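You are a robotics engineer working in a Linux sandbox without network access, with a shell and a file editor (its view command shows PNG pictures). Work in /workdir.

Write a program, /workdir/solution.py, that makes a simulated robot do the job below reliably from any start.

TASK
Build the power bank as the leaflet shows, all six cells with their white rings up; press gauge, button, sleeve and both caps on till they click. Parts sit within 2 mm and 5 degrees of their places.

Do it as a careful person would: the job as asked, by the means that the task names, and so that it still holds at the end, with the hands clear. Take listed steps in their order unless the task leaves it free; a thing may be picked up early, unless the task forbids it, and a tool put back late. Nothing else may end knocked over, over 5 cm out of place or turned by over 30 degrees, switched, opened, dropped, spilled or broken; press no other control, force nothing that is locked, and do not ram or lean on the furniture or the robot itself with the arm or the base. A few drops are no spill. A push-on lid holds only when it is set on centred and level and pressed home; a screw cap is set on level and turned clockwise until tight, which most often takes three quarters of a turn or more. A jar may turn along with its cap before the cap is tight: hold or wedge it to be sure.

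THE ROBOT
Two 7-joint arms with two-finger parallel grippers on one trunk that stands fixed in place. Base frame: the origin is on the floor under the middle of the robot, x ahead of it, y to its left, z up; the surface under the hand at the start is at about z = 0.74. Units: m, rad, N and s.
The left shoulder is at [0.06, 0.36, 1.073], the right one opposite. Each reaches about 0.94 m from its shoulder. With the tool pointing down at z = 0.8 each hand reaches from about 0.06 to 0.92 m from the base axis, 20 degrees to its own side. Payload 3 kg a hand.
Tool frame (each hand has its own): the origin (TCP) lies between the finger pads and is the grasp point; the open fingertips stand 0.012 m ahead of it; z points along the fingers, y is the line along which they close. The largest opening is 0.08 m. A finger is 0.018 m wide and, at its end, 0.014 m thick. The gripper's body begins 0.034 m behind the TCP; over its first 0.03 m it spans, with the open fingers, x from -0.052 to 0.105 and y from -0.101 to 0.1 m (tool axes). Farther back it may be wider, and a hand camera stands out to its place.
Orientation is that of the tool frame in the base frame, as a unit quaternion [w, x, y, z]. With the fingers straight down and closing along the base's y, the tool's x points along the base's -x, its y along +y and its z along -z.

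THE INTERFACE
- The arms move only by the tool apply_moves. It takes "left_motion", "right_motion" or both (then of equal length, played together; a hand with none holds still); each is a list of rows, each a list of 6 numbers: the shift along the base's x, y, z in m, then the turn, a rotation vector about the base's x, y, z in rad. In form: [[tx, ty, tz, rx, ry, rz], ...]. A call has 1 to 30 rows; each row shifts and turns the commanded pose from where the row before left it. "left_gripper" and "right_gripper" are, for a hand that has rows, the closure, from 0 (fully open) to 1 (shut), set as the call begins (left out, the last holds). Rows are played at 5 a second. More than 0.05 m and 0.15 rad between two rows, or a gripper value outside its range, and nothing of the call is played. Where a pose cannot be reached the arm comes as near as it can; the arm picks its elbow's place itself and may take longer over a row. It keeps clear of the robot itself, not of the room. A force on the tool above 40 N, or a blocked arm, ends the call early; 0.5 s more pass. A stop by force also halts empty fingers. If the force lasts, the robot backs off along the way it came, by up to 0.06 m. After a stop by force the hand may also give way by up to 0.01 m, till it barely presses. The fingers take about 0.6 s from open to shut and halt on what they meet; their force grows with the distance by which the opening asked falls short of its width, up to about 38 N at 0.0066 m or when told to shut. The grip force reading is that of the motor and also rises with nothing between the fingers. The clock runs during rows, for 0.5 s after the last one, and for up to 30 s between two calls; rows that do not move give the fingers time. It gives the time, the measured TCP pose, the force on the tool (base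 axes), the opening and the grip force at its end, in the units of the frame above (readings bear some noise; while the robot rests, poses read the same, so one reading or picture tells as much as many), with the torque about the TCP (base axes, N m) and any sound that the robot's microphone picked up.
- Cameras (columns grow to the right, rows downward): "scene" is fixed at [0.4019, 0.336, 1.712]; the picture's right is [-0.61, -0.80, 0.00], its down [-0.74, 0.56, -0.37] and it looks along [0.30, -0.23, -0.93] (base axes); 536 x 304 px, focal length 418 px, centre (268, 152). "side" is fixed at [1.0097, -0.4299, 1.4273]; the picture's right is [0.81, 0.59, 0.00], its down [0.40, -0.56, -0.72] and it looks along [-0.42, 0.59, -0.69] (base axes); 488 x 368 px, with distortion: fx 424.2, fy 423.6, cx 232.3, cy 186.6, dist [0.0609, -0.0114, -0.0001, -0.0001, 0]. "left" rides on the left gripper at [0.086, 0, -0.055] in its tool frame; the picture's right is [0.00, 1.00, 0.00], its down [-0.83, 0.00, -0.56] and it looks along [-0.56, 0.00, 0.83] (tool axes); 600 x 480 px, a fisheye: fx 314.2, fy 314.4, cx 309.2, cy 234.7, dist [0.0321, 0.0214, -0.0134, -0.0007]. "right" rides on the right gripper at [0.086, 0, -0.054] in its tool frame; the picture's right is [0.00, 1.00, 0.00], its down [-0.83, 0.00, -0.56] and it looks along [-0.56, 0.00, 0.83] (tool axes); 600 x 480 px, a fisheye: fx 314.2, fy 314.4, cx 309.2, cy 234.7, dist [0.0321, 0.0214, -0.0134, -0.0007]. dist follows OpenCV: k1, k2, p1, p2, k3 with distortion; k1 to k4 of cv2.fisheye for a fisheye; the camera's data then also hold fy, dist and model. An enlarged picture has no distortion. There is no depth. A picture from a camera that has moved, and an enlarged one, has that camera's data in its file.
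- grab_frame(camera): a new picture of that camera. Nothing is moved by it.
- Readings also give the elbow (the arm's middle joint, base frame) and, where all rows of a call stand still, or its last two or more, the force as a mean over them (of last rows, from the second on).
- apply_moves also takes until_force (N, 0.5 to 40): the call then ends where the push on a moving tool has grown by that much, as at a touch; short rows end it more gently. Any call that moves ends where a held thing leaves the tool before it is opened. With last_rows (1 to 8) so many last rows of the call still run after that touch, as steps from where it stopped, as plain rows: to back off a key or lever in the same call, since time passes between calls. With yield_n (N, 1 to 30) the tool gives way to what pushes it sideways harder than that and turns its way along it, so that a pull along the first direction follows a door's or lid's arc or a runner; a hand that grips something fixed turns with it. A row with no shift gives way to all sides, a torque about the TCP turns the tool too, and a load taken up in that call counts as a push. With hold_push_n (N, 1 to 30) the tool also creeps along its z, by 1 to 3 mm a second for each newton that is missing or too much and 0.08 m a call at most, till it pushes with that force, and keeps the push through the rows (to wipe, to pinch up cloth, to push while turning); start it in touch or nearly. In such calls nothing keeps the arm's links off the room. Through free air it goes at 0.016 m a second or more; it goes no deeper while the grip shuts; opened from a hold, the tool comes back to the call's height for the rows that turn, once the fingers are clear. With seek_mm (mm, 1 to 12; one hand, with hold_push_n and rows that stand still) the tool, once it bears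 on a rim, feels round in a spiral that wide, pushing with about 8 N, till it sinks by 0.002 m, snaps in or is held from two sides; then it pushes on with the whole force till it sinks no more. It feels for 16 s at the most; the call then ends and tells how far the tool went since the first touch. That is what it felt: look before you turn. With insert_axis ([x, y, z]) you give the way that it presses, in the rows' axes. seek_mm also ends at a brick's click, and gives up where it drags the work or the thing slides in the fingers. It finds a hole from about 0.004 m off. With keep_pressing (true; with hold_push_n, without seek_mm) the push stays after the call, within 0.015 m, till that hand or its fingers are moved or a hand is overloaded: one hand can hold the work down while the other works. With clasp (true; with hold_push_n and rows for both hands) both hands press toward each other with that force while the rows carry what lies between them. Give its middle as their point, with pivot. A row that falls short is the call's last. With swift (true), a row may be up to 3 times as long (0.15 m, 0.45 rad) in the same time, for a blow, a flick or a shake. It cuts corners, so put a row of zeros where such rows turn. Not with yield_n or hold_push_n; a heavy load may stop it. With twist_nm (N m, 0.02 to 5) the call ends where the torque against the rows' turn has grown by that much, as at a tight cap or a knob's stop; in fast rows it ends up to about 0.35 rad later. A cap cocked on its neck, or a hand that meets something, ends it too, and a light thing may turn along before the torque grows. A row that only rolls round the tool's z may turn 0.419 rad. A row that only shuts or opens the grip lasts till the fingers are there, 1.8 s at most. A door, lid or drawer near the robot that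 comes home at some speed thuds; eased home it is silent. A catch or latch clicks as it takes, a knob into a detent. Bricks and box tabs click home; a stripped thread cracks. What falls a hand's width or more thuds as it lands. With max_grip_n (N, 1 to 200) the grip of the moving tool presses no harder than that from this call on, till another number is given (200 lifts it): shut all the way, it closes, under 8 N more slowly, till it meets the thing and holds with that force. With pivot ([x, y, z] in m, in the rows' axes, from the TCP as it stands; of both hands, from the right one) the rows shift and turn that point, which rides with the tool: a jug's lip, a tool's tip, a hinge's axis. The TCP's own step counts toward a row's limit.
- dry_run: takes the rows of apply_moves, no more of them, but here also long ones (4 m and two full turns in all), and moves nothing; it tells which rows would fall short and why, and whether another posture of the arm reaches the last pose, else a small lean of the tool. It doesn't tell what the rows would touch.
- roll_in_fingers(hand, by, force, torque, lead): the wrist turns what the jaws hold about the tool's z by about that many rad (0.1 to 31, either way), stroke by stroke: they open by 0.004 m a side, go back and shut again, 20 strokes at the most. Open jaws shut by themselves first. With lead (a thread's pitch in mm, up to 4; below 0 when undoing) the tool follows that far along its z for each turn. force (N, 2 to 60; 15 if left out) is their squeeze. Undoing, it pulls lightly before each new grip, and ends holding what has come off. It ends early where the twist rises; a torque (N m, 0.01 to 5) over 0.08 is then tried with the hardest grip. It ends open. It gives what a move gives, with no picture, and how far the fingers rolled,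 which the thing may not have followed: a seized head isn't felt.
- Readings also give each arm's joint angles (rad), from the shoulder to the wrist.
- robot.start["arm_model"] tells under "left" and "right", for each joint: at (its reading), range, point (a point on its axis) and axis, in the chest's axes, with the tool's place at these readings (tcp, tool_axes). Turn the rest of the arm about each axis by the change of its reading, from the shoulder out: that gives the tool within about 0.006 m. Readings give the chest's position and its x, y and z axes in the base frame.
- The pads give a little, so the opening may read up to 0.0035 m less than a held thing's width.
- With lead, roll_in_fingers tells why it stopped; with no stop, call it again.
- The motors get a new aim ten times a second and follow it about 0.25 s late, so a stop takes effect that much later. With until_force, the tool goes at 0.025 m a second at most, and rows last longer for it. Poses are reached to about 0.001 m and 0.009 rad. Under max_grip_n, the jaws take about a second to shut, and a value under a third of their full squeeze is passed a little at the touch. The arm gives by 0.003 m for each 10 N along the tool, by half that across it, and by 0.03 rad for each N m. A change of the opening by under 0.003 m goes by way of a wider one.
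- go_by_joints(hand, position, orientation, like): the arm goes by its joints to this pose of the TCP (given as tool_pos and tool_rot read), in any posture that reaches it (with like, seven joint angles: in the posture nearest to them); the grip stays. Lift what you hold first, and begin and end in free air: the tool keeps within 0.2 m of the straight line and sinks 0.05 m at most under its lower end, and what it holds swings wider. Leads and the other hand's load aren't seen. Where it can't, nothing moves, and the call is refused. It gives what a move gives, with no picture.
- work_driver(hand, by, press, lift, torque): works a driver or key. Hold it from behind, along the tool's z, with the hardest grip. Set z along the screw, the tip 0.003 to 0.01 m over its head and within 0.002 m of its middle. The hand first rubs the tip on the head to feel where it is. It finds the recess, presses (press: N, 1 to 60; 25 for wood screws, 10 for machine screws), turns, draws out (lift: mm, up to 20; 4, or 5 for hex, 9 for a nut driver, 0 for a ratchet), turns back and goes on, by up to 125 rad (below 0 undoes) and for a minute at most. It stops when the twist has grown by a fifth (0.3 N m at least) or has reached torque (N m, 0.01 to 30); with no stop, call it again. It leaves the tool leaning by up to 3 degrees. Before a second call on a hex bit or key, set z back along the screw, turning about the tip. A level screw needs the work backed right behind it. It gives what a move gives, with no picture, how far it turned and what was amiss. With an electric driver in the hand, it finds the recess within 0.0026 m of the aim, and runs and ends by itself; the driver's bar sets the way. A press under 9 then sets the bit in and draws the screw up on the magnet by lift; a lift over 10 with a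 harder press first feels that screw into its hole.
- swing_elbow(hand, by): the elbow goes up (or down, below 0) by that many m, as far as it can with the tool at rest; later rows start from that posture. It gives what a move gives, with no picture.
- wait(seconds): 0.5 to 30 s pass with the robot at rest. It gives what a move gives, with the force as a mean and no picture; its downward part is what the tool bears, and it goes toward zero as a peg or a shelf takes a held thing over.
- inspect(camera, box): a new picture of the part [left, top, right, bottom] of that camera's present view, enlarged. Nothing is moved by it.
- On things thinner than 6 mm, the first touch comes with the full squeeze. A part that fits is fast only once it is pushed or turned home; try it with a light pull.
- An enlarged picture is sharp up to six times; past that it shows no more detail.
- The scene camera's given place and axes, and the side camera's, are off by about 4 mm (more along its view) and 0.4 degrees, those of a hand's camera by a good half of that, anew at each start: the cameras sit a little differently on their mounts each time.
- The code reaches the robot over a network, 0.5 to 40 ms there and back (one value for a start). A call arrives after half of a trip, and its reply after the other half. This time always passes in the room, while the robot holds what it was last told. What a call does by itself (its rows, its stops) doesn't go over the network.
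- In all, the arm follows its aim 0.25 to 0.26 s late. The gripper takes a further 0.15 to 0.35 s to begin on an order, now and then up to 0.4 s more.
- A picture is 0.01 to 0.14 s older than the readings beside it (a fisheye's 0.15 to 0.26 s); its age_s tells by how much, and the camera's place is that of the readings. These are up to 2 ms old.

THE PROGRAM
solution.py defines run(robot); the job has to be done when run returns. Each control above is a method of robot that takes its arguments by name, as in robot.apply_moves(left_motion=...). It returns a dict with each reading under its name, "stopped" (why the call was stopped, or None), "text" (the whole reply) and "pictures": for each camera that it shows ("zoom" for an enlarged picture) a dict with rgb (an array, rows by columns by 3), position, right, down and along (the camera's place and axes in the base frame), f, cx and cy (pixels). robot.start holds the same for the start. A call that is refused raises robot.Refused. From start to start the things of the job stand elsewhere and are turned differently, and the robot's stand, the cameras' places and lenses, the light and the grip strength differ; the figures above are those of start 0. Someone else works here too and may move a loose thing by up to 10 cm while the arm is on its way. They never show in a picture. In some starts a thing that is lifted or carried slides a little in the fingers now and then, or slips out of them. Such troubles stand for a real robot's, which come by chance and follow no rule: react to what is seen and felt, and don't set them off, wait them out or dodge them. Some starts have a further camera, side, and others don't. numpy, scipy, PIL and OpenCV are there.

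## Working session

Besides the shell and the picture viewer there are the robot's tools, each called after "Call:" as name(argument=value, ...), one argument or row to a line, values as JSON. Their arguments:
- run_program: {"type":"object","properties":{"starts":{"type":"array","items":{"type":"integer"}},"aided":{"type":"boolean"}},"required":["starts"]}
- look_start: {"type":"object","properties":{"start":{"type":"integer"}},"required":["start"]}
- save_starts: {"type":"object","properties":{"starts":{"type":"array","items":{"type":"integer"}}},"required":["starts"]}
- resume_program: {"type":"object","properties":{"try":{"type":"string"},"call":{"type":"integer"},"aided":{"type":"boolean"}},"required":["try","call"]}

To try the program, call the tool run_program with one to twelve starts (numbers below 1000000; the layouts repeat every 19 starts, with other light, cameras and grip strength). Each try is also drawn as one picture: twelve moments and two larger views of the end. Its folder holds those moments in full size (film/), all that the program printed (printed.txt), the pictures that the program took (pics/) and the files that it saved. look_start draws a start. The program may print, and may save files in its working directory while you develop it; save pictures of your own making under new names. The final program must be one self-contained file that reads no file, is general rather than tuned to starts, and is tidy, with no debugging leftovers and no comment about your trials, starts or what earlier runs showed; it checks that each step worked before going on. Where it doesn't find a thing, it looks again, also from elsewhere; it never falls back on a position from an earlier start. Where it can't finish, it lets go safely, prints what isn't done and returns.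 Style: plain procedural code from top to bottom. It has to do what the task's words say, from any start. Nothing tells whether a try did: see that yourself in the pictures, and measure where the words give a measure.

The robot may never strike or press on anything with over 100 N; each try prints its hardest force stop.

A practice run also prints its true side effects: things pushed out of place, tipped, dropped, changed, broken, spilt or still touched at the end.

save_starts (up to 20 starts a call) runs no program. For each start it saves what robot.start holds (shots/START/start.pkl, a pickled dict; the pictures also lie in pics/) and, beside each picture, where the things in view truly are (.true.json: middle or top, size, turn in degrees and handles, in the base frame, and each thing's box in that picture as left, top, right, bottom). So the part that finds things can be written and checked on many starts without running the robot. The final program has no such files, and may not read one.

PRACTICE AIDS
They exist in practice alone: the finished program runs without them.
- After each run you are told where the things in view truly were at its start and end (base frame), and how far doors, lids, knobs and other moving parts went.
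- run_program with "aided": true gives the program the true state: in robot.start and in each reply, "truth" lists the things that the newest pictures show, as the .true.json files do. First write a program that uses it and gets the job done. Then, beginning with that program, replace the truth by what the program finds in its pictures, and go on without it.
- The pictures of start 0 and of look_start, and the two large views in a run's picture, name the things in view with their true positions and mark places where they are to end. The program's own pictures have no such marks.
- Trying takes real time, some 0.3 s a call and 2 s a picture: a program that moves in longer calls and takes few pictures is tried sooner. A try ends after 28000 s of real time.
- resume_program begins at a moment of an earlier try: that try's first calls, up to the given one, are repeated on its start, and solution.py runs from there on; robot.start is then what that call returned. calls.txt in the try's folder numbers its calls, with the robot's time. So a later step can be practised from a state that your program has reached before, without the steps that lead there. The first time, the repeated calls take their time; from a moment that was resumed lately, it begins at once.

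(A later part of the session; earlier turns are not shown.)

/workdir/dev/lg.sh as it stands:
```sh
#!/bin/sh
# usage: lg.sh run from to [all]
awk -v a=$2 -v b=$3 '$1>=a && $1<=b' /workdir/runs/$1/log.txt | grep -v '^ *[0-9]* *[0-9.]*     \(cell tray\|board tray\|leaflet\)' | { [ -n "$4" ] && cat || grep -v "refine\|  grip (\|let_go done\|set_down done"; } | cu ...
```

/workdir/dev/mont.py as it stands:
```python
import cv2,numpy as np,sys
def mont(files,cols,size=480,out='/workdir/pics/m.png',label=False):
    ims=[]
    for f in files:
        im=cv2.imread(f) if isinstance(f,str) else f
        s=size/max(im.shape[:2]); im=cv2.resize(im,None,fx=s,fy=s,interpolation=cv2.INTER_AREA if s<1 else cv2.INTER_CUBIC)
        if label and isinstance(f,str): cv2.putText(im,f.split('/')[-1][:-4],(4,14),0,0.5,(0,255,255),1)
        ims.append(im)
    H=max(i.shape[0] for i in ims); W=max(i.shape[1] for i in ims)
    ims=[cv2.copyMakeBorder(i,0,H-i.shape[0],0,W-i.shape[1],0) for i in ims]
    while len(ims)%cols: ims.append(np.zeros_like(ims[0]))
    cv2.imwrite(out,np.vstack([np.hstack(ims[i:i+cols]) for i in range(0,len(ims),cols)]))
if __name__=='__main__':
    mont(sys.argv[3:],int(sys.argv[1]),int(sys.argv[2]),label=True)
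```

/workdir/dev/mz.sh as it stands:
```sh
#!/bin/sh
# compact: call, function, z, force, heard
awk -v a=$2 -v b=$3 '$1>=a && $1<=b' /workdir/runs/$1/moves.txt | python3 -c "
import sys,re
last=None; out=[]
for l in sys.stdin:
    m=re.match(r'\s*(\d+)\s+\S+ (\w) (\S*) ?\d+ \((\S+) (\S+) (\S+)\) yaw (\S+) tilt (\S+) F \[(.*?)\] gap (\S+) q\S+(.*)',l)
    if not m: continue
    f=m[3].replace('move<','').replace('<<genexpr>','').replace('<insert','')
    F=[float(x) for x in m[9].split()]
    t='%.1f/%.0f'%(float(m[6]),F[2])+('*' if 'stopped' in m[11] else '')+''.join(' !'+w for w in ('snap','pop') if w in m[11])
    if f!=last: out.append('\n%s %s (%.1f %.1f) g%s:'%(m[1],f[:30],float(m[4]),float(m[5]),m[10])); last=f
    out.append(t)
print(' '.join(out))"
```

```bash
cd /workdir && python3 dev/mont.py 5 380 $(ls runs/032_start83/v/03[0-5]*aim* runs/032_start83/v/03[3-6]* runs/032_start93/v/03[0-1]* | sort -u | head -20); W=160 dev/lg.sh 032_start83 337 358 all; cat src/p4*
```

```text
 339  471.7       refine cell [339]  s=0.40 n=143 (651.75 -58.16 815.96) yaw 43.78 tilt 1.26
 339  471.7       refine cell [339] SLID s=0.40 n=144 (651.62 -58.23 812.79) yaw 43.77 tilt 0.95
 339  471.7     grip (4.83 1.08 61.36) yaw -0.01 tilt 1.47
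 340  471.7     refine foot+green+grey+cell+cell+cell [340] LEVEL s=0.57 n=1174 (620.35 -90.59 745.44) yaw 179.32 tilt 0.07
 343  478.2     TROUBLE in aim the left arm was stopped: stopped in row 14 (left hand): the force on the tool changed by as much as was asked; the commanded pos
 343  478.2   AIM cell (630.73 -70.95 774.40) yaw 43.81 tilt 0.25 err [ 0.6  0.9 12.8] yaw -4.2 T2 flat  0.7s
 343  478.2   TROUBLE in insert the left arm was stopped: stopped in row 14 (left hand): the force on the tool changed by as much as was asked; the commanded po
 343  478.2 INSERT cell (630.73 -70.95 774.40) yaw 43.81 tilt 0.25 err [ 0.6  0.9 12.8] yaw -4.2 T2 flat  0.7s
 343  478.2 >> Trouble with the cell: the left arm was stopped: stopped in row 14 (left hand): the force on the tool changed by as much as was asked; the comman
 349  485.5         refine cell [349]  s=0.36 n=143 (704.64 -0.17 764.10) yaw -0.11 tilt 0.40
 349  485.5         refine cell [349] SLID s=0.35 n=143 (704.49 -0.17 763.83) yaw -0.11 tilt 0.79
 349  485.5       grip (5.28 0.88 61.58) yaw -0.01 tilt 1.01
 351  488.0       TROUBLE in set_down something is in the way of the cell
 351  488.0     set_down done 
 351  488.0     TROUBLE in free_hand something is in the way of the cell
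 351  488.0   free_hand done 
 351  488.0   >> While clearing the hands: something is in the way of the cell.
 356  493.9         refine cell [356]  s=0.38 n=143 (591.51 73.56 765.10) yaw -29.87 tilt 0.91
 356  493.9         refine cell [356] SLID s=0.64 n=154 (590.99 73.85 753.02) yaw -29.90 tilt 1.89
 356  493.9       grip (6.86 1.02 74.01) yaw 0.01 tilt 1.73
# ---------------------------------------------------------------- fitting shapes to pictures

RAY_STEPS = 0.5 - 0.5 * np.cos(np.pi * (np.arange(72) + 0.7) / 72.4)
EDGE_BINS = np.arange(-9, 10)
EDGE_KERNEL = np.exp(-0.5 * ((EDGE_BINS[2:-2, None] - np.arange(-40, 41) / 4) / 1.1) ** 2).astype(np.float32)
EDGE_MIX = np.array([[1 / 3, 1 / 3, 1 / 3], [1.2, -1.2, 0], [0.7, 0.7, -1.4]], np.float32).T

# How far a pose may be off before a fit: along x, y and z, then about them. The last two are in the tool's axes.
LOOSE = (10 * MM, 10 * MM, 5 * MM, 0.2, 0.2, 0.3)
NEAR = (4 * MM, 4 * MM, 1 * MM, 0.05, 0.05, 0.1)
LEVEL = (10 * MM, 10 * MM, 0.02 * MM, 0.0005, 0.0005, 0.3)
STEADY = (1 * MM, 1 * MM, 0.05 * MM, 0.001, 0.001, 0.02)
ASKEW = (2 * MM, 2 * MM, 3 * MM, 0.1, 0.1, 0.05)
IN_GRIP = (0.7 * MM, 0.4 * MM, 0.3 * MM, 0.015, 0.025, 0.02)
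SLID = (4 * MM, 0.4 * MM, 4 * MM, 0.03, 0.15, 0.03)

HUES = {"table": (166, 40, 0.06), "green": (178, 16, 0.24), "purple": (-70, 24, 0.11), "red": (33, 14, 0.38),
        "yellow": (82, 12, 0.36), "blue": (-112, 17, 0.27), "orange": (62, 13, 0.33), "teal": (-150, 18, 0.22),
        "pink": (10, 15, 0.14)}
CHROMA = np.array([[1, -1, 0] / np.sqrt(2), [1, 1, -2] / np.sqrt(6)], np.float32).T


def colour_table():
    """How much each colour looks like each of COLOURS, by its two chroma values and its brightness."""
    a, b, light = grid(np.arange(-96, 97) / 64, np.arange(-96, 97) / 64, np.arange(-12, 4) / 4).T
    hue, depth = np.arctan2(b, a), np.hypot(a, b)
    plain = 1 / (1 + (depth / 0.14) ** 4)
    looks = {"air": np.ones(len(a)), "black": plain * np.clip(-light / 0.9, 0.3, 1), "metal": 0.5 + plain / 2,
             "grey": plain * np.clip(-light / 0.3, 0.4, 1), "white": np.clip(1.7 + light, 0, 1) / (1 + (depth / 0.08) ** 4)}
    for name, (centre, width, least) in HUES.items():
        looks[name] = np.exp(-(wrapped(hue - np.radians(centre)) / np.radians(width)) ** 4) * depth ** 4 / (depth ** 4 + least ** 4)
    looks["table"] = looks["table"] * (1 - looks["green"]) * np.clip(2.2 + light, 0, 1)
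    return (255 * np.array([looks[name] for name in COLOURS])).astype(np.uint8)


LOOKS = colour_table()


def colour_codes(view, colours):
    """The columns of LOOKS for colours of this view."""
    if "light" not in view:
        view["light"] = np.log(np.quantile(view["rgb"][::8, ::8, 1], 0.9) + 10)
    logs = np.log(colours) - STATE["white"].get(view["hand"], 0)
    chroma = np.clip(logs @ CHROMA * 64 + 96.5, 0, 192).astype(int)
    return (chroma[..., 0] * 193 + chroma[..., 1]) * 16 + np.clip((logs.mean(-1) - view["light"]) * 4 + 12.5, 0, 15).astype(int)


def camera_of(view):
    return view["tool"] @ STATE["mount"][view["hand"]]


def pixels_of(view, points):
    local = into(camera_of(view), points)
    return view["centre"] + view["f"] * local[..., :2] / np.maximum(local[..., 2:], 1e-3)


def framed(view, pixels):
    return ((pixels > 3) & (pixels < np.array(view["rgb"].shape[1::-1]) - 4)).all(-1)


def sample(view, pixels, level=0):
    """The picture's colours at these pixels, a little above zero, from a copy halved that many times."""
    if "pyramid" not in view:
        view["pyramid"] = [cv2.GaussianBlur((view["rgb"].astype(np.uint16) + 10) * 128, (0, 0), 0.8)]
    while len(view["pyramid"]) <= level:
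        view["pyramid"].append(cv2.pyrDown(view["pyramid"][-1]))
    where = (pixels / 2 ** level).astype(np.float32).reshape(len(pixels), -1, 2)
    found = cv2.remap(view["pyramid"][level], where, None, cv2.INTER_LINEAR, borderMode=cv2.BORDER_REPLICATE)
    return found.reshape(*pixels.shape[:-1], 3).astype(np.float32) / 128


def crossing(low, high, start, spans, reach):
    """Where lines from a start enter and leave a box, in shares of their spans."""
    near, far = (low - start) / (spans + 1e-12), (high - start) / (spans + 1e-12)
    near, far = np.minimum(near, far).T, np.maximum(near, far).T
    return np.maximum(np.maximum(near[0], near[1]), np.maximum(near[2], 0)), \
        np.minimum(np.minimum(far[0], far[1]), np.minimum(far[2], reach))


def first_met(thing, eye, points, reach=1.0):
    """The colour that each line from the eye meets first in the thing, going that many times as far as its point."""
    start = into(thing["pose"], eye)
    spans = into(thing["pose"], points) - start
    enter, leave = crossing(*thing["shape"]["corners"][[0, -1]], start, spans, reach)
    near, met = enter < leave, np.zeros(len(points), int)
    if near.any():
        parts = enter[near, None] + (leave - enter)[near, None] * RAY_STEPS
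        found = stuff(thing["shape"], np.moveaxis(start[:, None, None] + parts * spans[near].T[..., None], 0, 2))
        met[near] = found[np.arange(len(found)), np.argmax(found > 0, 1)]
    return met


def in_sight(view, points, things):
    """Which points lie within the picture, hidden neither by the things nor by the fingers."""
    seen, eye = framed(view, pixels_of(view, points)), camera_of(view)[:3, 3]
    if not seen.any():
        return seen
    centre = points[seen].mean(0)
    extent, ahead = norm(points[seen] - centre).max(), unit(centre - eye)
    for thing in things:
        offset = middle(thing) - eye
        if seen.any() and norm(offset - ahead * (offset @ ahead)) < extent + thing["shape"]["radius"]:
            seen[seen] = first_met(thing, eye, points[seen]) == 0
    start = into(view["tool"], eye)
    spans = into(view["tool"], points) - start
    for low, high in gripper_boxes(view["gap"])[:4]:
        for side in ([1, 1, 1], [1, -1, 1]):
            enter, leave = crossing(low - 0.7 * MM, high + 0.7 * MM, start * side, spans * side, 1.0)
            seen &= enter > leave
    return seen


def finger_marks(view):
    ends = np.array(FINGER_EDGES) * MM + [0, view["gap"] / 2, 0]
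    ends = np.vstack([ends, ends * [1, -1, 1]])
    marks = np.array([(start + part * (end - start), unit(end - start))
                      for start, end in ends for part in np.linspace(0.1, 0.9, 20)])
    return marks[framed(view, pixels_of(view, marks[:, 0]))]


def edge_marks_from(thing, eye):
    """The thing's edge points as seen from there, with their directions and the ways into the air, in its own frame."""
    posts = thing["shape"]["posts"]
    to_eye = into(thing["pose"], eye)[:2] - posts[:, :2]
    graze = np.arccos(np.minimum(posts[:, 3] / norm(to_eye), 1))
    angles = np.arctan2(to_eye[:, 1], to_eye[:, 0]) + posts[:, 6] * graze
    ways = np.c_[np.cos(angles), np.sin(angles), np.zeros(len(posts))]
    upright = np.stack([posts[:, :3] + posts[:, 3:4] * ways, np.tile(UP, (len(posts), 1)), ways], 1)
    return np.vstack([thing["shape"]["rims"], upright[(ways[:, :2] * posts[:, 4:6] >= 0).all(1) & (graze > 0.3)]])


def edge_marks(thing, view, others=(), every=1):
    """The visible edge points of a thing and their directions, in its own frame."""
    if thing["name"] == "fingers":
        return finger_marks(view)
    marks = edge_marks_from(thing, camera_of(view)[:3, 3])[::every]
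    lifted = out_of(thing["pose"], marks[:, 0] + 2.5 * thing["shape"]["pitch"] * marks[:, 2])
    return marks[in_sight(view, lifted, [thing] + without(others, thing)), :2]


def edge_lines(frame, marks, view):
    """For edge marks: their places in the camera's frame, their pixels and the normals of their edges there."""
    relative = inverse(camera_of(view)) @ frame
    local, along = out_of(relative, marks[:, 0]), marks[:, 1] @ relative[:3, :3].T
    flat = local[:, :2] / local[:, 2:]
    runs = unit(along[:, :2] - flat * along[:, 2:])
    return local, view["centre"] + view["f"] * flat, np.c_[-runs[:, 1], runs[:, 0]]


def edge_sides(thing, marks, view):
    """The colours that should show on the two sides of each marked edge; 0 where the thing itself doesn't show."""
    if thing["name"] == "fingers":
        return np.zeros((2, len(marks)), int)
    local, _, normals = edge_lines(thing["pose"], marks, view)
    step = np.c_[normals, np.zeros(len(marks))] * np.maximum(0.4 * MM, 1.5 * local[:, 2:] / view["f"])
    camera = camera_of(view)
    return np.array([first_met(thing, camera[:3, 3], out_of(camera, local + side * step), 3) for side in (-1, 1)])


def side_match(codes, sides):
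    """How well the colours on both sides of each place of a profile fit those that should show there."""
    match = 1.0
    for way, own, beyond in ((-1, *sides), (1, *sides[::-1])):
        foreign = (own == 0) & (beyond >= COLOURS.index("green"))
        looks = np.where(foreign[:, None], 255 - LOOKS[beyond[:, None], codes], LOOKS[own[:, None], codes]) / 255
        near, far = [looks[:, np.clip(np.arange(2, len(EDGE_BINS) - 2) + way * bins, 0, len(EDGE_BINS) - 1)] for bins in (2, 4)]
        match = match * (0.3 + 0.7 * np.maximum(near, 0.8 * far))
    return match


def edge_peaks(thing, marks, sides, view, step, centre):
    """Looks across each marked edge in steps of that length for the picture's edges.

    Gives their strengths, their places in steps, and how many steps each mark moves with a shift
    of the thing and with a turn about that centre.
    """
    local, pixels, normals = edge_lines(thing["pose"], marks, view)
    stride = np.maximum(step * view["f"] / local[:, 2], 0.6)
    level = int(np.clip(np.log2(np.median(stride) / 0.8), 0, 4))
    profile = sample(view, pixels[:, None] + EDGE_BINS[:, None] * (normals * stride[:, None])[:, None], level)
    slope = norm((profile[:, 2:] - profile[:, :-2]) / profile.mean(1, keepdims=True) @ EDGE_MIX)
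    before, at, after = slope[:, :-2], slope[:, 1:-1], slope[:, 2:]
    contrast = norm(np.log(profile[:, 3:-1] / profile[:, 1:-3]) @ EDGE_MIX)
    strengths = ((at > before) & (at >= after)) * np.clip(np.sqrt(contrast) / 0.35 - 0.4, 0, 1.6)
    strengths *= side_match(colour_codes(view, profile), sides)
    places = EDGE_BINS[2:-2] + np.clip(0.5 * (before - after) / np.minimum(before - 2 * at + after, -1e-6), -0.5, 0.5)
    camera = camera_of(view)
    gradient = np.c_[normals, -np.sum(normals * local[:, :2], 1) / local[:, 2]] @ camera[:3, :3].T
    rates = np.c_[gradient, np.cross(out_of(camera, local) - centre, gradient)]
    return strengths, places, norm(marks[:, 1:2]), rates * (view["f"] / local[:, 2] / stride)[:, None]


def best_change(strengths, places, trust, rates, prior, expected, tries):
    """The change of pose that lays the marks on the strongest edges, sought from several beginnings."""
    support, pull = strengths @ EDGE_KERNEL, (strengths * places) @ EDGE_KERNEL
    share, firsts = trust[:, 0] * min(1, 150 / trust.sum()), np.arange(len(rates)) * 81
    weight = share[:, None] / (support + 0.5)
    support, weight, pull = [each.astype(np.float32).ravel() for each in (support, weight * support, weight * pull)]
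    spread = np.linalg.cholesky(np.linalg.inv(rates.T @ rates / len(rates) + 4 * prior))
    changes = RANDOM.normal(size=(tries, 6)) * np.linspace(0, 1.6, tries)[:, None] @ spread.T
    products = (rates[:, :, None] * rates[:, None]).reshape(-1, 36)
    for _ in range(7):
        bins = np.clip(changes @ (4 * rates.T) + 40.5, 0, 80).astype(int) + firsts
        certainty = (weight.take(bins) @ products).reshape(-1, 6, 6)
        changes = np.linalg.solve(certainty + prior, (pull.take(bins) @ rates + prior @ expected)[..., None])[..., 0]
    found = support.take(bins)
    strain = np.sum((changes - expected) @ prior * (changes - expected), 1) / 2
    best = np.argmax(found @ share - strain)
    return changes[best], float(np.minimum(found[best], 1) @ share / share.sum())


def refine(group, views, radii, others=(), slack=LOOSE, axes=np.eye(3), every=1, tries=40):
    """Fits a rigid group of things to the pictures and gives the share of its visible edges that they confirm.

    Each radius (mm) is one round of search. The slack tells how far the pose may be off, along and about the axes.
    """
    prior = np.kron(np.eye(2), axes.T) / np.array(slack)[:, None]
    moved, score, group[0]["marks"] = np.zeros(6), 0.0, 0.0
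    for number, radius in enumerate(radii):
        if number % 2 == 0:
            sights = [(thing, edge_marks(thing, view, group + without(others, *group), every), view)
                      for thing in group for view in views]
            sights = [(thing, marks, edge_sides(thing, marks, view), view)
                      for thing, marks, view in sights if len(marks) * every >= 12]
        if not sights:
            return 0.0
        centre = middle(group[0])
        peaks = [np.vstack(each) for each in zip(*[edge_peaks(*sight, radius * MM / 6, centre) for sight in sights])]
        change, score = best_change(*peaks, prior.T @ prior, -moved, tries)
        rotation = turn(change[3:])
        for thing in group:
            thing["pose"] = pose(centre + change[:3] - rotation @ centre, rotation) @ thing["pose"]
        group[0]["marks"] = peaks[2].sum()
        moved += change
    return score


def fit_mount(hand, views):
    """Where the camera sees the open fingers, sought from several beginnings; and how well they show there."""
    views, fits = [dict(view, tool=np.eye(4), gap=0.08) for view in views], []
    for start in sorted(grid(*[[0, -3.5 * MM, 3.5 * MM]] * 3), key=norm):
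        fingers = {"name": "fingers", "pose": pose(start), "shape": {"middle": np.zeros(3)}}
        score = refine([fingers], views, (7, 5, 3, 1.5, 0.7, 0.4), slack=[2.5 * MM] * 3 + [0.003] * 3, tries=150)
        fits.append((score, fingers["pose"]))
        if len(fits) > 2 and max(score for score, _ in fits) > 0.7:
            break
    return max(fits, key=lambda fit: fit[0])


def calibrate(hand):
    """Corrects the camera's mount by where it sees the open fingers; if they show badly, it turns to another background."""
    fits = []
    for yaw in (0, 0.7, -0.7):
        move(hand, [[HOME[hand] @ pose(rotation=yawed(yaw))]], opening=0.08)
        fits.append(fit_mount(hand, [shoot(hand, out_of(tool(hand), grid([-12, 12], [34 * side, 58 * side], [-9, 14]) * MM))
                                     for side in (-1, 1)]))
        if fits[-1][0] > 0.65:
            break
    STATE["mount"][hand] = inverse(max(fits, key=lambda fit: fit[0])[1]) @ STATE["mount"][hand]
```

View /workdir/pics/m.png

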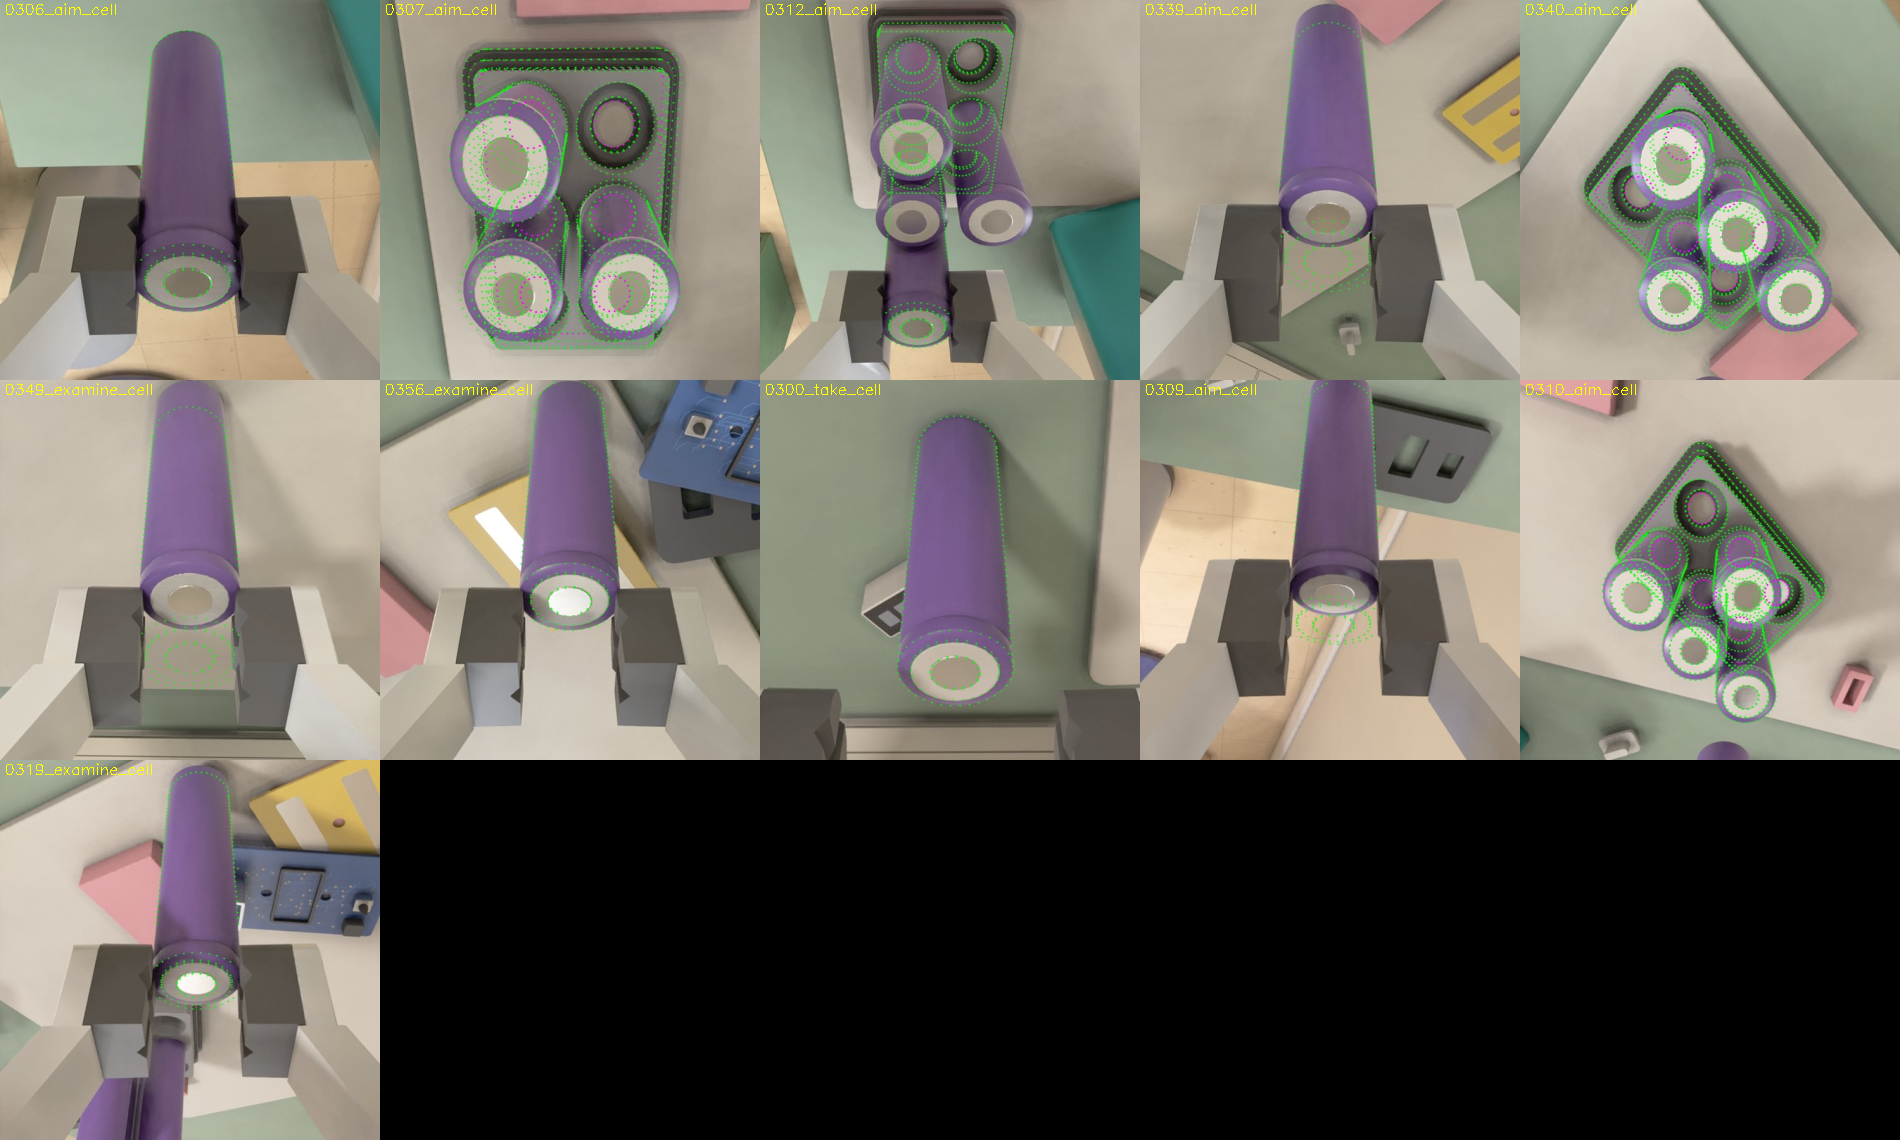

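```bash
cd /workdir && W=300 dev/lg.sh 032_start92 608 680 | grep -v "^ *[0-9]* *[0-9.]*     [a-z]" | awk 'NR<8 || NR>52' | head -20; grep -h "PLAN red" runs/*_start54/log.txt runs/*_start35/log.txt runs/*_start16/log.txt 2>/dev/null | cut -c1-260 | head; W=200 dev/lg.sh 032_start92 670 680 | grep "^ *[0-9]* *[0-9.]*     [a-z]"; grep -n "leaflet\|tray" runs/032_start92/log.txt | head -6
```

```text
 608  873.6 DRY left hand would fall short: row 8, 9 (row 8: joint 2, 7 at its end (1 is at the shoulder); short by 0.059 m and 0.0 rad; another posture of the arm reaches the last pose)
 608  873.6 PLAN red : red left stage cost 121.5 from (921.99 437.21 740.00) yaw 149.60 tilt 0.00 to (710.25 150.75 740.00) yaw 60.00 tilt 0.00 w 65 m 0.006 tool (918.33 439.36 760.55) yaw 149.60 tilt 45.00 0.9s
 609  873.6 DRY left hand would fall short: row 8, 9 (row 8: joint 2, 7 at its end (1 is at the shoulder); short by 0.059 m and 0.0 rad; another posture of the arm reaches the last pose)
 609  873.6 >> Trouble with the red: the red doesn't come nearer to its place.
 610  903.4 clear_hands done 
 610  903.4 ==== STEP 9 red real 1875
 610  903.4 PLAN red : red left stage cost 126.5 from (921.99 437.21 740.00) yaw 149.60 tilt 0.00 to (710.25 150.75 740.00) yaw 60.00 tilt 0.00 w 65 m 0.006 tool (918.33 439.36 760.55) yaw 149.60 tilt 45.00 1.0s
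 633  903.4 PLAN red : red left stage cost 241.5 from (921.99 437.21 740.00) yaw 149.60 tilt 0.00 to (710.25 150.75 740.00) yaw 60.00 tilt 0.00 w 65 m 0.006 tool (918.33 439.36 760.55) yaw 149.60 tilt 45.00 0.9s
 634  903.4 DRY left hand would fall short: row 8, 9 (row 8: joint 2, 7 at its end (1 is at the shoulder); short by 0.059 m and 0.0 rad; another posture of the arm reaches the last pose)
 634  903.4 >> Trouble with the red: the red doesn't come nearer to its place.
 634  903.4 clear_hands done 
 675  968.5 SURVEY 35s 20
 675  968.5 ==== STEP 9 red real 2093
 675  968.5 PLAN red : red left stage cost 246.9 from (920.68 438.42 740.00) yaw 149.98 tilt 0.00 to (711.75 150.75 740.00) yaw 45.00 tilt 0.00 w 65 m 0.006 tool (917.01 440.54 760.56) yaw 149.98 tilt 45.00 0.9s
 676  968.5 DRY left hand would fall short: row 8, 9 (row 8: joint 2, 7 at its end (1 is at the shoulder); short by 0.047 m and 0.0 rad; another posture of the arm reaches the last pose)
 676  968.5 PLAN red : red left stage cost 251.9 from (920.68 438.42 740.00) yaw 149.98 tilt 0.00 to (711.75 150.75 740.00) yaw 45.00 tilt 0.00 w 65 m 0.006 tool (917.01 440.54 760.56) yaw 149.98 tilt 45.00 1.0s
 677  968.5 DRY left hand would fall short: row 8, 9 (row 8: joint 2, 7 at its end (1 is at the shoulder); short by 0.047 m and 0.0 rad; another posture of the arm reaches the last pose)
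 677  968.5 PLAN red : red left stage cost 256.9 from (920.68 438.42 740.00) yaw 149.98 tilt 0.00 to (711.75 150.75 740.00) yaw 45.00 tilt 0.00 w 65 m 0.006 tool (917.01 440.54 760.56) yaw 149.98 tilt 45.00 0.8s
 678  968.5 DRY left hand would fall short: row 8, 9 (row 8: joint 2, 7 at its end (1 is at the shoulder); short by 0.047 m and 0.0 rad; another posture of the arm reaches the last pose)
 678  968.5 PLAN red : red left stage cost 261.9 from (920.68 438.42 740.00) yaw 149.98 tilt 0.00 to (711.75 150.75 740.00) yaw 45.00 tilt 0.00 w 65 m 0.006 tool (917.01 440.54 760.56) yaw 149.98 tilt 45.00 1.0s
 675  968.5     foot (710.96 -60.56 745.20) yaw 59.97 tilt 0.11 0.62
 675  968.5     green (711.00 -60.64 748.15) yaw -119.94 tilt 0.13 0.68
 675  968.5     grey (710.96 -60.51 750.24) yaw -120.07 tilt 0.05 0.54
 675  968.5     cell (716.75 -51.09 751.90) yaw 59.90 tilt 0.04 0.64
 675  968.5     cell (706.06 -69.73 751.82) yaw -120.08 tilt 0.06 0.81
 675  968.5     cell (733.95 -61.77 751.85) yaw -30.07 tilt 0.06 0.75
 675  968.5     cell (698.12 -40.88 751.80) yaw 149.92 tilt 0.01 0.77
 675  968.5     cell (724.04 -80.23 751.78) yaw -75.07 tilt 0.06 0.79
 675  968.5     cell (687.71 -58.86 751.71) yaw -165.08 tilt 0.03 0.62
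 675  968.5     sleeve (610.34 162.43 740.00) yaw 81.43 tilt 0.00 0.68
 675  968.5     red (920.68 438.42 740.00) yaw 149.98 tilt 0.00 0.80
 675  968.5     blue (749.68 67.31 750.73) yaw -88.65 tilt 9.34 0.51
 675  968.5     yellow (635.53 44.93 753.99) yaw 89.94 tilt 0.00 1.29
 675  968.5     button (562.96 28.34 739.80) yaw 5.45 tilt 0.00 0.63
 675  968.5     top cap (739.35 24.88 744.41) yaw -144.24 tilt 0.58 0.42
 675  968.5     gauge (721.66 -199.55 739.83) yaw 86.70 tilt 4.41 0.62
 675  968.5     dust cap (806.59 99.57 740.00) yaw -8.48 tilt 0.00 0.46
8:  45   45.8     cell tray (711.46 329.73 740.00) yaw 0.23 tilt 0.00 0.26
9:  45   45.8     board tray (710.72 -29.89 740.00) yaw -0.05 tilt 0.00 0.39
10:  45   45.8     leaflet (956.22 152.11 868.58) yaw -89.96 tilt 58.99 0.43
71: 140  195.7     cell tray (709.19 329.58 740.00) yaw 0.15 tilt 0.01 0.32
72: 140  195.7     board tray (709.83 -29.94 740.00) yaw 0.02 tilt 0.00 0.40
73: 140  195.7     leaflet (954.37 151.67 868.58) yaw -89.52 tilt 58.99 0.34
```

```bash
cd /workdir && n=$(grep -m1 "STEP 16" runs/032_start85/log.txt | awk '{print $1}'); W=210 dev/lg.sh 032_start85 $n 1200 | grep -v "^ *[0-9]* *[0-9.]*     [a-z]"; dev/mz.sh 032_start85 $n 900 | cut -c1-200 | head -90
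```

```text
 720 1011.1   grip_sleeve done 
 720 1011.1 INSERT top cap (632.54 -94.33 825.17) yaw -105.34 tilt 0.01 err [-0.5 -0.3  0.2] yaw 0.7 T0 flat  3.2s
 720 1011.1 >> The top cap is in place.
 720 1011.1 ==== STEP 16 dust cap real 2411
 720 1011.1 PLAN dust cap : dust cap left seat cost -0.0 from (619.35 123.84 740.01) yaw 157.14 tilt 0.00 to (654.40 -100.06 826.80) yaw -104.76 tilt 0.10 w 12 m 0.006 tool (619.35 123.84 762.51) yaw -112.86 ti
 726 1019.2   choose dust cap (620.02 123.89 739.51) yaw -22.73 tilt 0.45
 726 1019.2 EXAMINE dust cap (619.85 124.04 739.99) yaw -22.91 tilt 0.00  flat  7.0s
 726 1019.2 PLAN dust cap : dust cap left seat cost -0.0 from (619.85 124.04 739.99) yaw -22.91 tilt 0.00 to (654.40 -100.06 826.80) yaw -104.76 tilt 0.10 w 12 m 0.006 tool (619.85 124.04 762.49) yaw 67.09 tilt
 736 1039.5 TAKE dust cap (619.73 123.57 751.66) yaw -23.00 tilt 0.10  flat  0.5s
 744 1051.0   AIM dust cap (656.59 -98.79 838.60) yaw -104.19 tilt 0.35  flat  1.1s
 769 1078.6     ## heard: pop
 778 1088.5   feel_in done False
 786 1097.5   AIM dust cap (653.64 -98.29 838.24) yaw -104.73 tilt 0.26  flat  0.8s
 820 1134.0   feel_in done False
 828 1143.0   AIM dust cap (653.91 -99.24 838.48) yaw -105.58 tilt 0.27  flat  0.8s
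 864 1181.8   feel_in done False
 864 1181.8   TROUBLE in insert the dust cap doesn't go in
 864 1181.8 INSERT dust cap (653.57 -100.19 837.46) yaw -104.61 tilt 0.48  flat  3.8s
 864 1181.8 >> Trouble with the dust cap: the dust cap doesn't go in.
 874 1197.4   free_hand done 
 877 1203.7   unwind done 
 877 1203.7 clear_hands done 
 877 1203.7 ==== STEP 16 dust cap real 3167
 877 1203.7 PLAN dust cap : dust cap left seat cost -0.1 from (603.97 112.26 740.00) yaw -120.00 tilt 0.00 to (654.47 -100.21 826.60) yaw -104.61 tilt 0.04 w 12 m 0.006 tool (603.97 112.26 762.50) yaw -30.00 ti
 883 1211.5 EXAMINE dust cap (601.68 112.66 739.99) yaw -119.34 tilt 0.00  flat  0.3s
 883 1211.5 PLAN dust cap : dust cap left seat cost -0.1 from (601.68 112.66 739.99) yaw -119.34 tilt 0.00 to (654.47 -100.21 826.60) yaw -104.61 tilt 0.04 w 12 m 0.006 tool (601.68 112.66 762.49) yaw -29.34 ti
 892 1223.1 TAKE dust cap (602.37 112.15 751.39) yaw -119.66 tilt 0.25  flat  0.3s
 900 1234.2   AIM dust cap (653.19 -100.55 838.88) yaw -104.30 tilt 0.41  flat  1.0s
 940 1276.6   feel_in done False
 948 1285.7   AIM dust cap (652.69 -99.77 838.35) yaw -103.85 tilt 0.30  flat  0.9s
 989 1329.7   feel_in done False
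 997 1338.8   AIM dust cap (652.22 -98.92 838.20) yaw -103.47 tilt 0.11  flat  1.0s
1036 1379.9   feel_in done False
1036 1379.9   TROUBLE in insert the dust cap doesn't go in
1036 1379.9 INSERT dust cap (652.18 -100.83 837.01) yaw -103.46 tilt 0.15  flat  4.2s
1036 1379.9 >> Trouble with the dust cap: the dust cap doesn't go in.
1046 1395.3   free_hand done 
1048 1400.2 clear_hands done 
1059 1414.8   unwind done 
1090 1445.5 SURVEY 14s 20
1090 1445.5 ==== STEP 16 dust cap real 4506
1090 1445.5 PLAN dust cap : dust cap left seat cost -0.1 from (601.15 111.03 740.00) yaw 89.45 tilt 0.00 to (650.61 -99.68 826.67) yaw 76.12 tilt 0.05 w 12 m 0.006 tool (601.15 111.03 762.50) yaw -0.55 tilt 0.0
1096 1466.2   choose dust cap (601.35 111.17 740.54) yaw -90.73 tilt 2.96
1096 1466.2 EXAMINE dust cap (601.08 111.24 740.01) yaw -89.92 tilt 0.00  flat  3.6s
1096 1466.2 PLAN dust cap : dust cap left seat cost -0.1 from (601.08 111.24 740.01) yaw -89.92 tilt 0.00 to (650.61 -99.68 826.67) yaw -103.88 tilt 0.05 w 12 m 0.006 tool (601.08 111.24 762.51) yaw 0.08 tilt 0
1106 1481.9 TAKE dust cap (600.01 111.45 751.48) yaw -90.23 tilt 0.12  flat  0.3s
1114 1492.8   AIM dust cap (651.05 -98.60 838.73) yaw -103.57 tilt 0.30  flat  0.7s
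1153 1534.7   feel_in done False
1161 1543.6   AIM dust cap (651.51 -97.77 838.46) yaw -103.34 tilt 0.20  flat  0.7s
1176 1560.8   feel_in done True
1183 1570.6     ## heard: snap
1184 1571.7   press_home done 0.856
1187 1573.6   SITS_RIGHT dust cap (651.64 -98.48 826.89) yaw -103.56 tilt 0.09  flat True 1.3s
1190 1583.0     ## heard: snap
1192 1586.8   grip_sleeve done 
1192 1586.8 INSERT dust cap (651.64 -98.48 826.89) yaw -103.56 tilt 0.09  flat  3.9s
1192 1586.8 >> The dust cap is in place.
1193 1591.4 clear_hands done 
1193 1591.4 >> The power bank is built.
1193 1591.4 END real 5228

720 grip_sleeve<close_joints (632.4 -94.6) g65.9/0: 870.4/0 
723 travel<go_over (596.7 69.0) g24.3/0: 840.9/1 
725 travel<examine (626.5 116.0) g24.3/0: 823.4/0 
729 travel<take (620.1 124.4) g24.3/0: 780.0/-0 
731 take (619.6 124.4) g24.3/0: 773.8/0 764.6/0 
733 settle<take (618.4 124.4) g24.3/0: 763.6/0 762.6/0 
735 take (619.4 124.0) g11.0/40: 762.6/0 774.3/-0 
737 travel<go_over<aim (619.4 123.5) g11.0/41: 781.8/0 949.4/0 
741 travel<aim (654.6 -97.9) g11.0/41: 871.1/0 862.0/0 
743 aim (654.2 -98.0) g11.0/41: 862.1/1 
745 feel_in (652.6 -98.2) g11.0/41: 857.3/-0 
746 lower<feel_in (653.2 -98.3) g11.0/41: 853.7/1* 
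747 bear_down<feel_in (652.7 -98.5) g11.0/41: 853.8/2 853.8/2 853.5/4 853.4/6 853.4/6 853.1/8 
753 feel_in (652.7 -97.8) g11.0/41: 854.0/1 
754 lower<feel_in (652.8 -98.0) g11.0/41: 853.9/1* 
755 bear_down<feel_in (652.9 -97.3) g11.0/41: 853.8/2 853.7/3 853.6/5 853.6/4 853.2/6 853.1/7 853.1/7 
762 feel_in (652.2 -98.3) g11.0/41: 853.7/1 
763 lower<feel_in (652.7 -99.3) g11.0/42: 854.0/2* 
764 bear_down<feel_in (652.8 -99.3) g11.0/41: 853.9/2 853.7/4 853.7/4 853.7/4 853.5/6 853.2/8 !pop 
770 feel_in (652.4 -98.8) g11.0/41: 853.7/1 
771 lower<feel_in (652.4 -98.3) g11.0/41: 853.6/1* 
772 bear_down<feel_in (652.5 -98.4) g11.0/41: 853.5/3 853.3/3 853.3/5 853.3/6 853.4/6 853.2/8 
778 feel_in (651.6 -99.3) g11.0/41: 861.0/-0 
779 travel<go_over<aim (651.7 -99.1) g11.0/41: 869.7/-1 947.9/-0 
783 travel<aim (650.8 -98.0) g11.0/41: 871.2/-0 862.0/0 
785 aim (650.7 -97.1) g11.0/41: 862.0/0 
787 feel_in (650.9 -97.8) g11.0/41: 858.0/0 
788 lower<feel_in (650.6 -98.0) g11.0/42: 854.7/0* 
789 bear_down<feel_in (650.7 -98.0) g11.0/41: 854.7/2 854.7/2 854.6/4 854.6/6 854.5/8 
794 feel_in (650.8 -98.0) g11.0/41: 855.4/0 
795 lower<feel_in (650.4 -98.3) g11.0/41: 854.8/1* 
796 bear_down<feel_in (651.1 -97.9) g11.0/41: 854.8/2 854.7/4 854.6/5 854.6/5 854.6/6 854.6/6 854.5/8 
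803 feel_in (651.0 -97.8) g11.0/41: 854.7/0 
804 lower<feel_in (650.7 -97.8) g11.0/41: 854.7/0* 
805 bear_down<feel_in (650.9 -97.8) g11.0/41: 854.6/3 854.6/3 854.6/4 854.6/3 854.6/6 854.5/7 
811 feel_in (651.2 -98.2) g11.0/40: 854.7/0 
812 lower<feel_in (651.5 -98.2) g11.0/41: 854.7/1* 
813 bear_down<feel_in (651.5 -98.2) g11.0/41: 854.7/1 854.6/2 854.6/3 854.6/4 854.6/5 854.6/6 854.5/7 
820 feel_in (652.4 -97.8) g11.0/42: 860.6/0 
821 travel<go_over<aim (651.7 -98.9) g11.0/41: 869.2/-1 948.9/-1 
825 travel<aim (651.1 -98.7) g11.0/41: 869.7/1 862.6/1 
827 aim (651.3 -98.8) g11.0/41: 862.1/0 
829 feel_in (652.3 -99.7) g11.0/41: 857.8/1 
830 lower<feel_in (652.5 -100.4) g11.0/41: 853.8/2* 
831 bear_down<feel_in (651.7 -99.5) g11.0/41: 853.8/2 853.5/3 853.4/4 853.1/6 853.0/5 852.9/8 
837 feel_in (652.2 -99.6) g11.0/41: 853.6/2 
838 lower<feel_in (652.4 -100.1) g11.0/41: 853.6/2* 
839 bear_down<feel_in (652.4 -100.1) g11.0/41: 853.5/3 853.4/4 853.3/4 853.2/6 853.2/5 853.1/8 
845 feel_in (652.2 -98.7) g11.0/41: 853.8/3 
846 lower<feel_in (652.2 -99.5) g11.0/41: 853.5/2* 
847 bear_down<feel_in (651.7 -99.2) g11.0/41: 853.5/3 853.2/4 853.2/5 853.2/6 853.2/4 853.1/6 852.9/7 
854 feel_in (650.7 -99.8) g11.0/41: 853.6/1 
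855 lower<feel_in (651.6 -99.8) g11.0/41: 853.5/1* 
856 bear_down<feel_in (651.6 -99.5) g11.0/41: 853.3/3 853.4/4 853.3/4 853.2/6 853.2/6 853.2/5 853.2/6 853.0/9 
864 feel_in (651.0 -99.5) g11.0/41: 860.9/-0 
865 free_hand<clear_hands (650.8 -99.5) g11.0/41: 874.0/0 
867 travel<set_down<free_hand (600.7 112.7) g11.0/41: 791.3/1 782.7/-0 
870 set_down<free_hand<clear_hands (601.8 113.4) g11.0/41: 782.7/-0 
871 lower<set_down<free_hand<clear (601.7 113.3) g11.0/41: 766.7/1 761.9/-1* 
873 let_go<set_down<free_hand<clea (601.4 113.5) g24.1/0: 762.0/1 
874 let_go<set_down<free_hand (601.2 113.2) g24.1/0: 777.9/0 
875 travel<go_home<clear_hands (601.1 113.2) g24.1/0: 783.0/-0 1020.8/0 
877 unwind<go_home<clear_hands (399.7 450.4) g24.1/0: 1019.6/0 
880 travel<go_over (654.9 81.3) g24.1/0: 844.6/-0 
882 travel<examine (609.3 119.4) g24.1/0: 820.9/1 
886 travel<take (601.3 113.6) g24.1/0: 777.8/1 
888 take (601.4 113.8) g24.1/0: 771.2/0 762.8/1 
890 settle<take (601.6 112.8) g24.1/0: 763.0/-1 
891 take (601.6 113.1) g11.1/41: 762.9/-0 774.3/-0 
893 travel<go_over<aim (601.8 112.0) g11.1/41: 784.1/-0 948.8/0 
897 travel<aim (651.3 -99.6) g11.1/42: 871.7/-1 862.7/0 
899 aim (650.4 -99.4) g11.1/41: 862.7/0
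```

```bash
cd /workdir && for r in runs/03[12]_*; do n=$(grep -m1 "STEP 16" $r/log.txt | awk '{print $1}'); [ -n "$n" ] && echo $r $(awk -v a=$n '$1>=a' $r/moves.txt | grep -c "lower<feel_in") $(awk -v a=$n '$1>=a' $r/moves.txt | grep -c " rub") calls $(( $(tail -1 $r/log.txt | awk '{print $1}') - n )); done; dev/mz.sh 032_start85 1107 1190 | cut -c1-200;  W=160 dev/lg.sh 032_start85 1107 1190 all; python3 dev/mont.py 4 480 $(ls runs/032_start85/v/*aim_dust* | awk 'NR%3==0'); grep -n "dust cap\|PORT" src/p2_shapes.py
```

```text
runs/031_start76 2 0 calls 77
runs/031_start77 1 0 calls 145
runs/031_start79 1 0 calls 81
runs/031_start80 3 0 calls 100
runs/031_start81 1 0 calls 32
runs/032_start83 1 0 calls 51
runs/032_start85 30 0 calls 473
runs/032_start86 1 0 calls 48
runs/032_start87 3 0 calls 61
runs/032_start88 3 0 calls 57
runs/032_start89 1 0 calls 44
runs/032_start90 1 0 calls 74
runs/032_start91 1 0 calls 47
runs/032_start93 1 0 calls 43

1107 travel<go_over<aim (599.9 112.7) g11.1/41: 784.0/0 949.0/1 
1111 travel<aim (649.0 -98.1) g11.1/41: 870.7/0 862.8/1 
1113 aim (648.2 -97.9) g11.1/41: 862.7/1 
1115 feel_in (648.3 -99.4) g11.1/41: 857.8/0 
1116 lower<feel_in (649.1 -99.5) g11.1/41: 853.8/0* 
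1117 bear_down<feel_in (649.1 -99.5) g11.1/42: 853.8/1 853.8/2 853.5/4 853.6/4 853.3/4 853.3/6 853.2/7 
1124 feel_in (649.5 -99.2) g11.1/41: 853.9/2 
1125 lower<feel_in (649.9 -99.5) g11.1/41: 853.8/2* 
1126 bear_down<feel_in (649.9 -99.5) g11.1/42: 853.7/3 853.6/4 853.6/4 853.6/4 853.4/6 853.4/6 853.3/7 853.3/8 
1134 feel_in (648.7 -99.5) g11.1/41: 853.6/3 
1135 lower<feel_in (648.7 -99.5) g11.1/42: 853.6/1* 
1136 bear_down<feel_in (648.8 -99.5) g11.1/41: 853.4/2 853.2/3 853.3/4 853.1/5 853.3/5 853.3/5 853.1/9 
1143 feel_in (649.5 -98.7) g11.1/41: 853.6/2 
1144 lower<feel_in (649.3 -99.2) g11.1/41: 853.7/2* 
1145 bear_down<feel_in (648.4 -99.3) g11.1/41: 853.8/2 853.7/2 853.5/3 853.5/4 853.4/6 853.3/6 853.1/7 853.2/7 
1153 feel_in (649.3 -99.0) g11.1/41: 861.1/0 
1154 travel<go_over<aim (649.4 -99.1) g11.1/41: 869.7/-0 948.0/-1 
1158 travel<aim (646.4 -98.3) g11.1/41: 870.7/0 861.3/1 
1160 aim (648.5 -97.6) g11.1/41: 862.4/1 
1162 feel_in (649.6 -98.1) g11.1/41: 857.9/0 
1163 lower<feel_in (649.8 -99.2) g11.1/42: 853.7/1* 
1164 bear_down<feel_in (649.5 -99.0) g11.1/41: 853.7/3 853.4/4 853.3/5 853.3/5 853.3/5 853.1/7 853.0/8 
1171 feel_in (650.2 -98.2) g11.1/41: 853.8/1 
1172 lower<feel_in (650.2 -98.5) g11.1/41: 852.7/1* 
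1173 bear_down<feel_in (649.4 -97.7) g11.1/41: 852.7/3 851.2/-0 851.2/0 850.0/0 
1177 let_go (649.8 -97.6) g24.0/0: 849.9/-0 866.4/0 
1179 travel<press_home (649.8 -97.7) g24.0/0: 870.2/1 867.9/-0 
1181 press_home (651.3 -99.4) g0.0/32: 867.9/-1 856.0/7 868.0/0 !snap 874.7/0 
1186 travel<go_over<sits_right (695.5 -108.4) g39.9/0: 925.8/1 
1188 travel<grip_sleeve<close_joint (631.6 -93.6) g65.9/0: 871.5/-0 
1189 grip_sleeve<close_joints (628.7 -93.9) g65.9/0: 815.8/-1 816.1/-0 !snap
1109 1487.9       refine dust cap [1109]  s=0.35 n=95 (682.68 -109.29 925.35) yaw -103.56 tilt 0.18
1109 1487.9       refine dust cap [1109] SLID s=0.37 n=96 (683.05 -109.08 925.07) yaw -103.03 tilt 0.76
1109 1487.9     grip (-2.63 -0.19 23.39) yaw 90.02 tilt 0.05
1110 1487.9     refine foot+green+grey+cell+cell+cell [1110] LEVEL s=0.69 n=963 (629.40 -94.13 745.05) yaw -103.48 tilt 0.05
1114 1492.8       refine dust cap [1114]  s=0.40 n=99 (651.05 -98.60 838.73) yaw -103.57 tilt 0.30
1114 1492.8       refine dust cap [1114] SLID s=0.44 n=102 (645.86 -97.54 840.83) yaw -102.84 tilt 9.87
1114 1492.8     grip (-2.91 0.26 23.67) yaw 90.05 tilt 0.06
1114 1492.8     refine blue+top cap [1114] STEADY s=0.40 n=223 (629.62 -94.55 819.27) yaw -103.45 tilt 0.05
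1114 1492.8   AIM dust cap (651.05 -98.60 838.73) yaw -103.57 tilt 0.30  flat  0.7s
1153 1534.7   feel_in done False
1156 1538.7       refine dust cap [1156]  s=0.41 n=93 (682.42 -107.70 924.30) yaw -103.66 tilt 0.20
1156 1538.7       refine dust cap [1156] SLID s=0.42 n=78 (681.87 -107.33 928.77) yaw -103.25 tilt 28.32
1156 1538.7     grip (-2.98 0.10 23.55) yaw 90.09 tilt 0.09
1157 1538.7     refine foot+green+grey+cell+cell+cell [1157] LEVEL s=0.67 n=1058 (629.29 -93.77 745.07) yaw -103.58 tilt 0.05
1161 1543.6       refine dust cap [1161]  s=0.44 n=96 (651.51 -97.77 838.46) yaw -103.34 tilt 0.20
1161 1543.6       refine dust cap [1161] SLID s=0.44 n=98 (651.64 -97.82 838.32) yaw -102.96 tilt 0.43
1161 1543.6     grip (-2.86 0.29 23.54) yaw 90.10 tilt 0.15
1161 1543.6     refine blue+top cap [1161] STEADY s=0.41 n=222 (629.61 -93.79 819.30) yaw -103.19 tilt 0.08
1161 1543.6   AIM dust cap (651.51 -97.77 838.46) yaw -103.34 tilt 0.20  flat  0.7s
1176 1560.8   feel_in done True
1178 1563.9   let_go done 
1183 1570.6     ## heard: snap
1184 1571.7   press_home done 0.856
1187 1573.6     refine foot+green+grey+cell+cell+cell [1185, 1187]  s=0.64 n=1990 (629.44 -93.29 745.11) yaw -103.20 tilt 0.06
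1187 1573.6     refine dust cap [1185, 1187] STEADY s=0.64 n=473 (651.64 -98.48 826.89) yaw -103.56 tilt 0.09
1187 1573.6     refine dust cap [1185, 1187] ASKEW s=0.67 n=473 (651.64 -98.46 827.15) yaw -103.51 tilt 0.70
1187 1573.6   SITS_RIGHT dust cap (651.64 -98.48 826.89) yaw -103.56 tilt 0.09  flat True 1.3s
1190 1583.0     ## heard: snap
15:SWITCH_PLACE, PORT_PLACE = (0, -23), (0, 23)
29:             slab(15.4, 8, 0, 1.6, 12.7, "metal", PORT_PLACE), slab(12.8, 5.4, 0, 1.6, 12.7, None, PORT_PLACE),
37:                slab(27.4, 13.4, 1, 0, 8, None), slab(16.7, 9.3, 1, 0, 8, None, PORT_PLACE)],
38:    "dust cap": [slab(12, 4.8, 0.5, 0, 6.5, "white"), slab(19, 12, 2.7, 6.5, 9, "white"),
```

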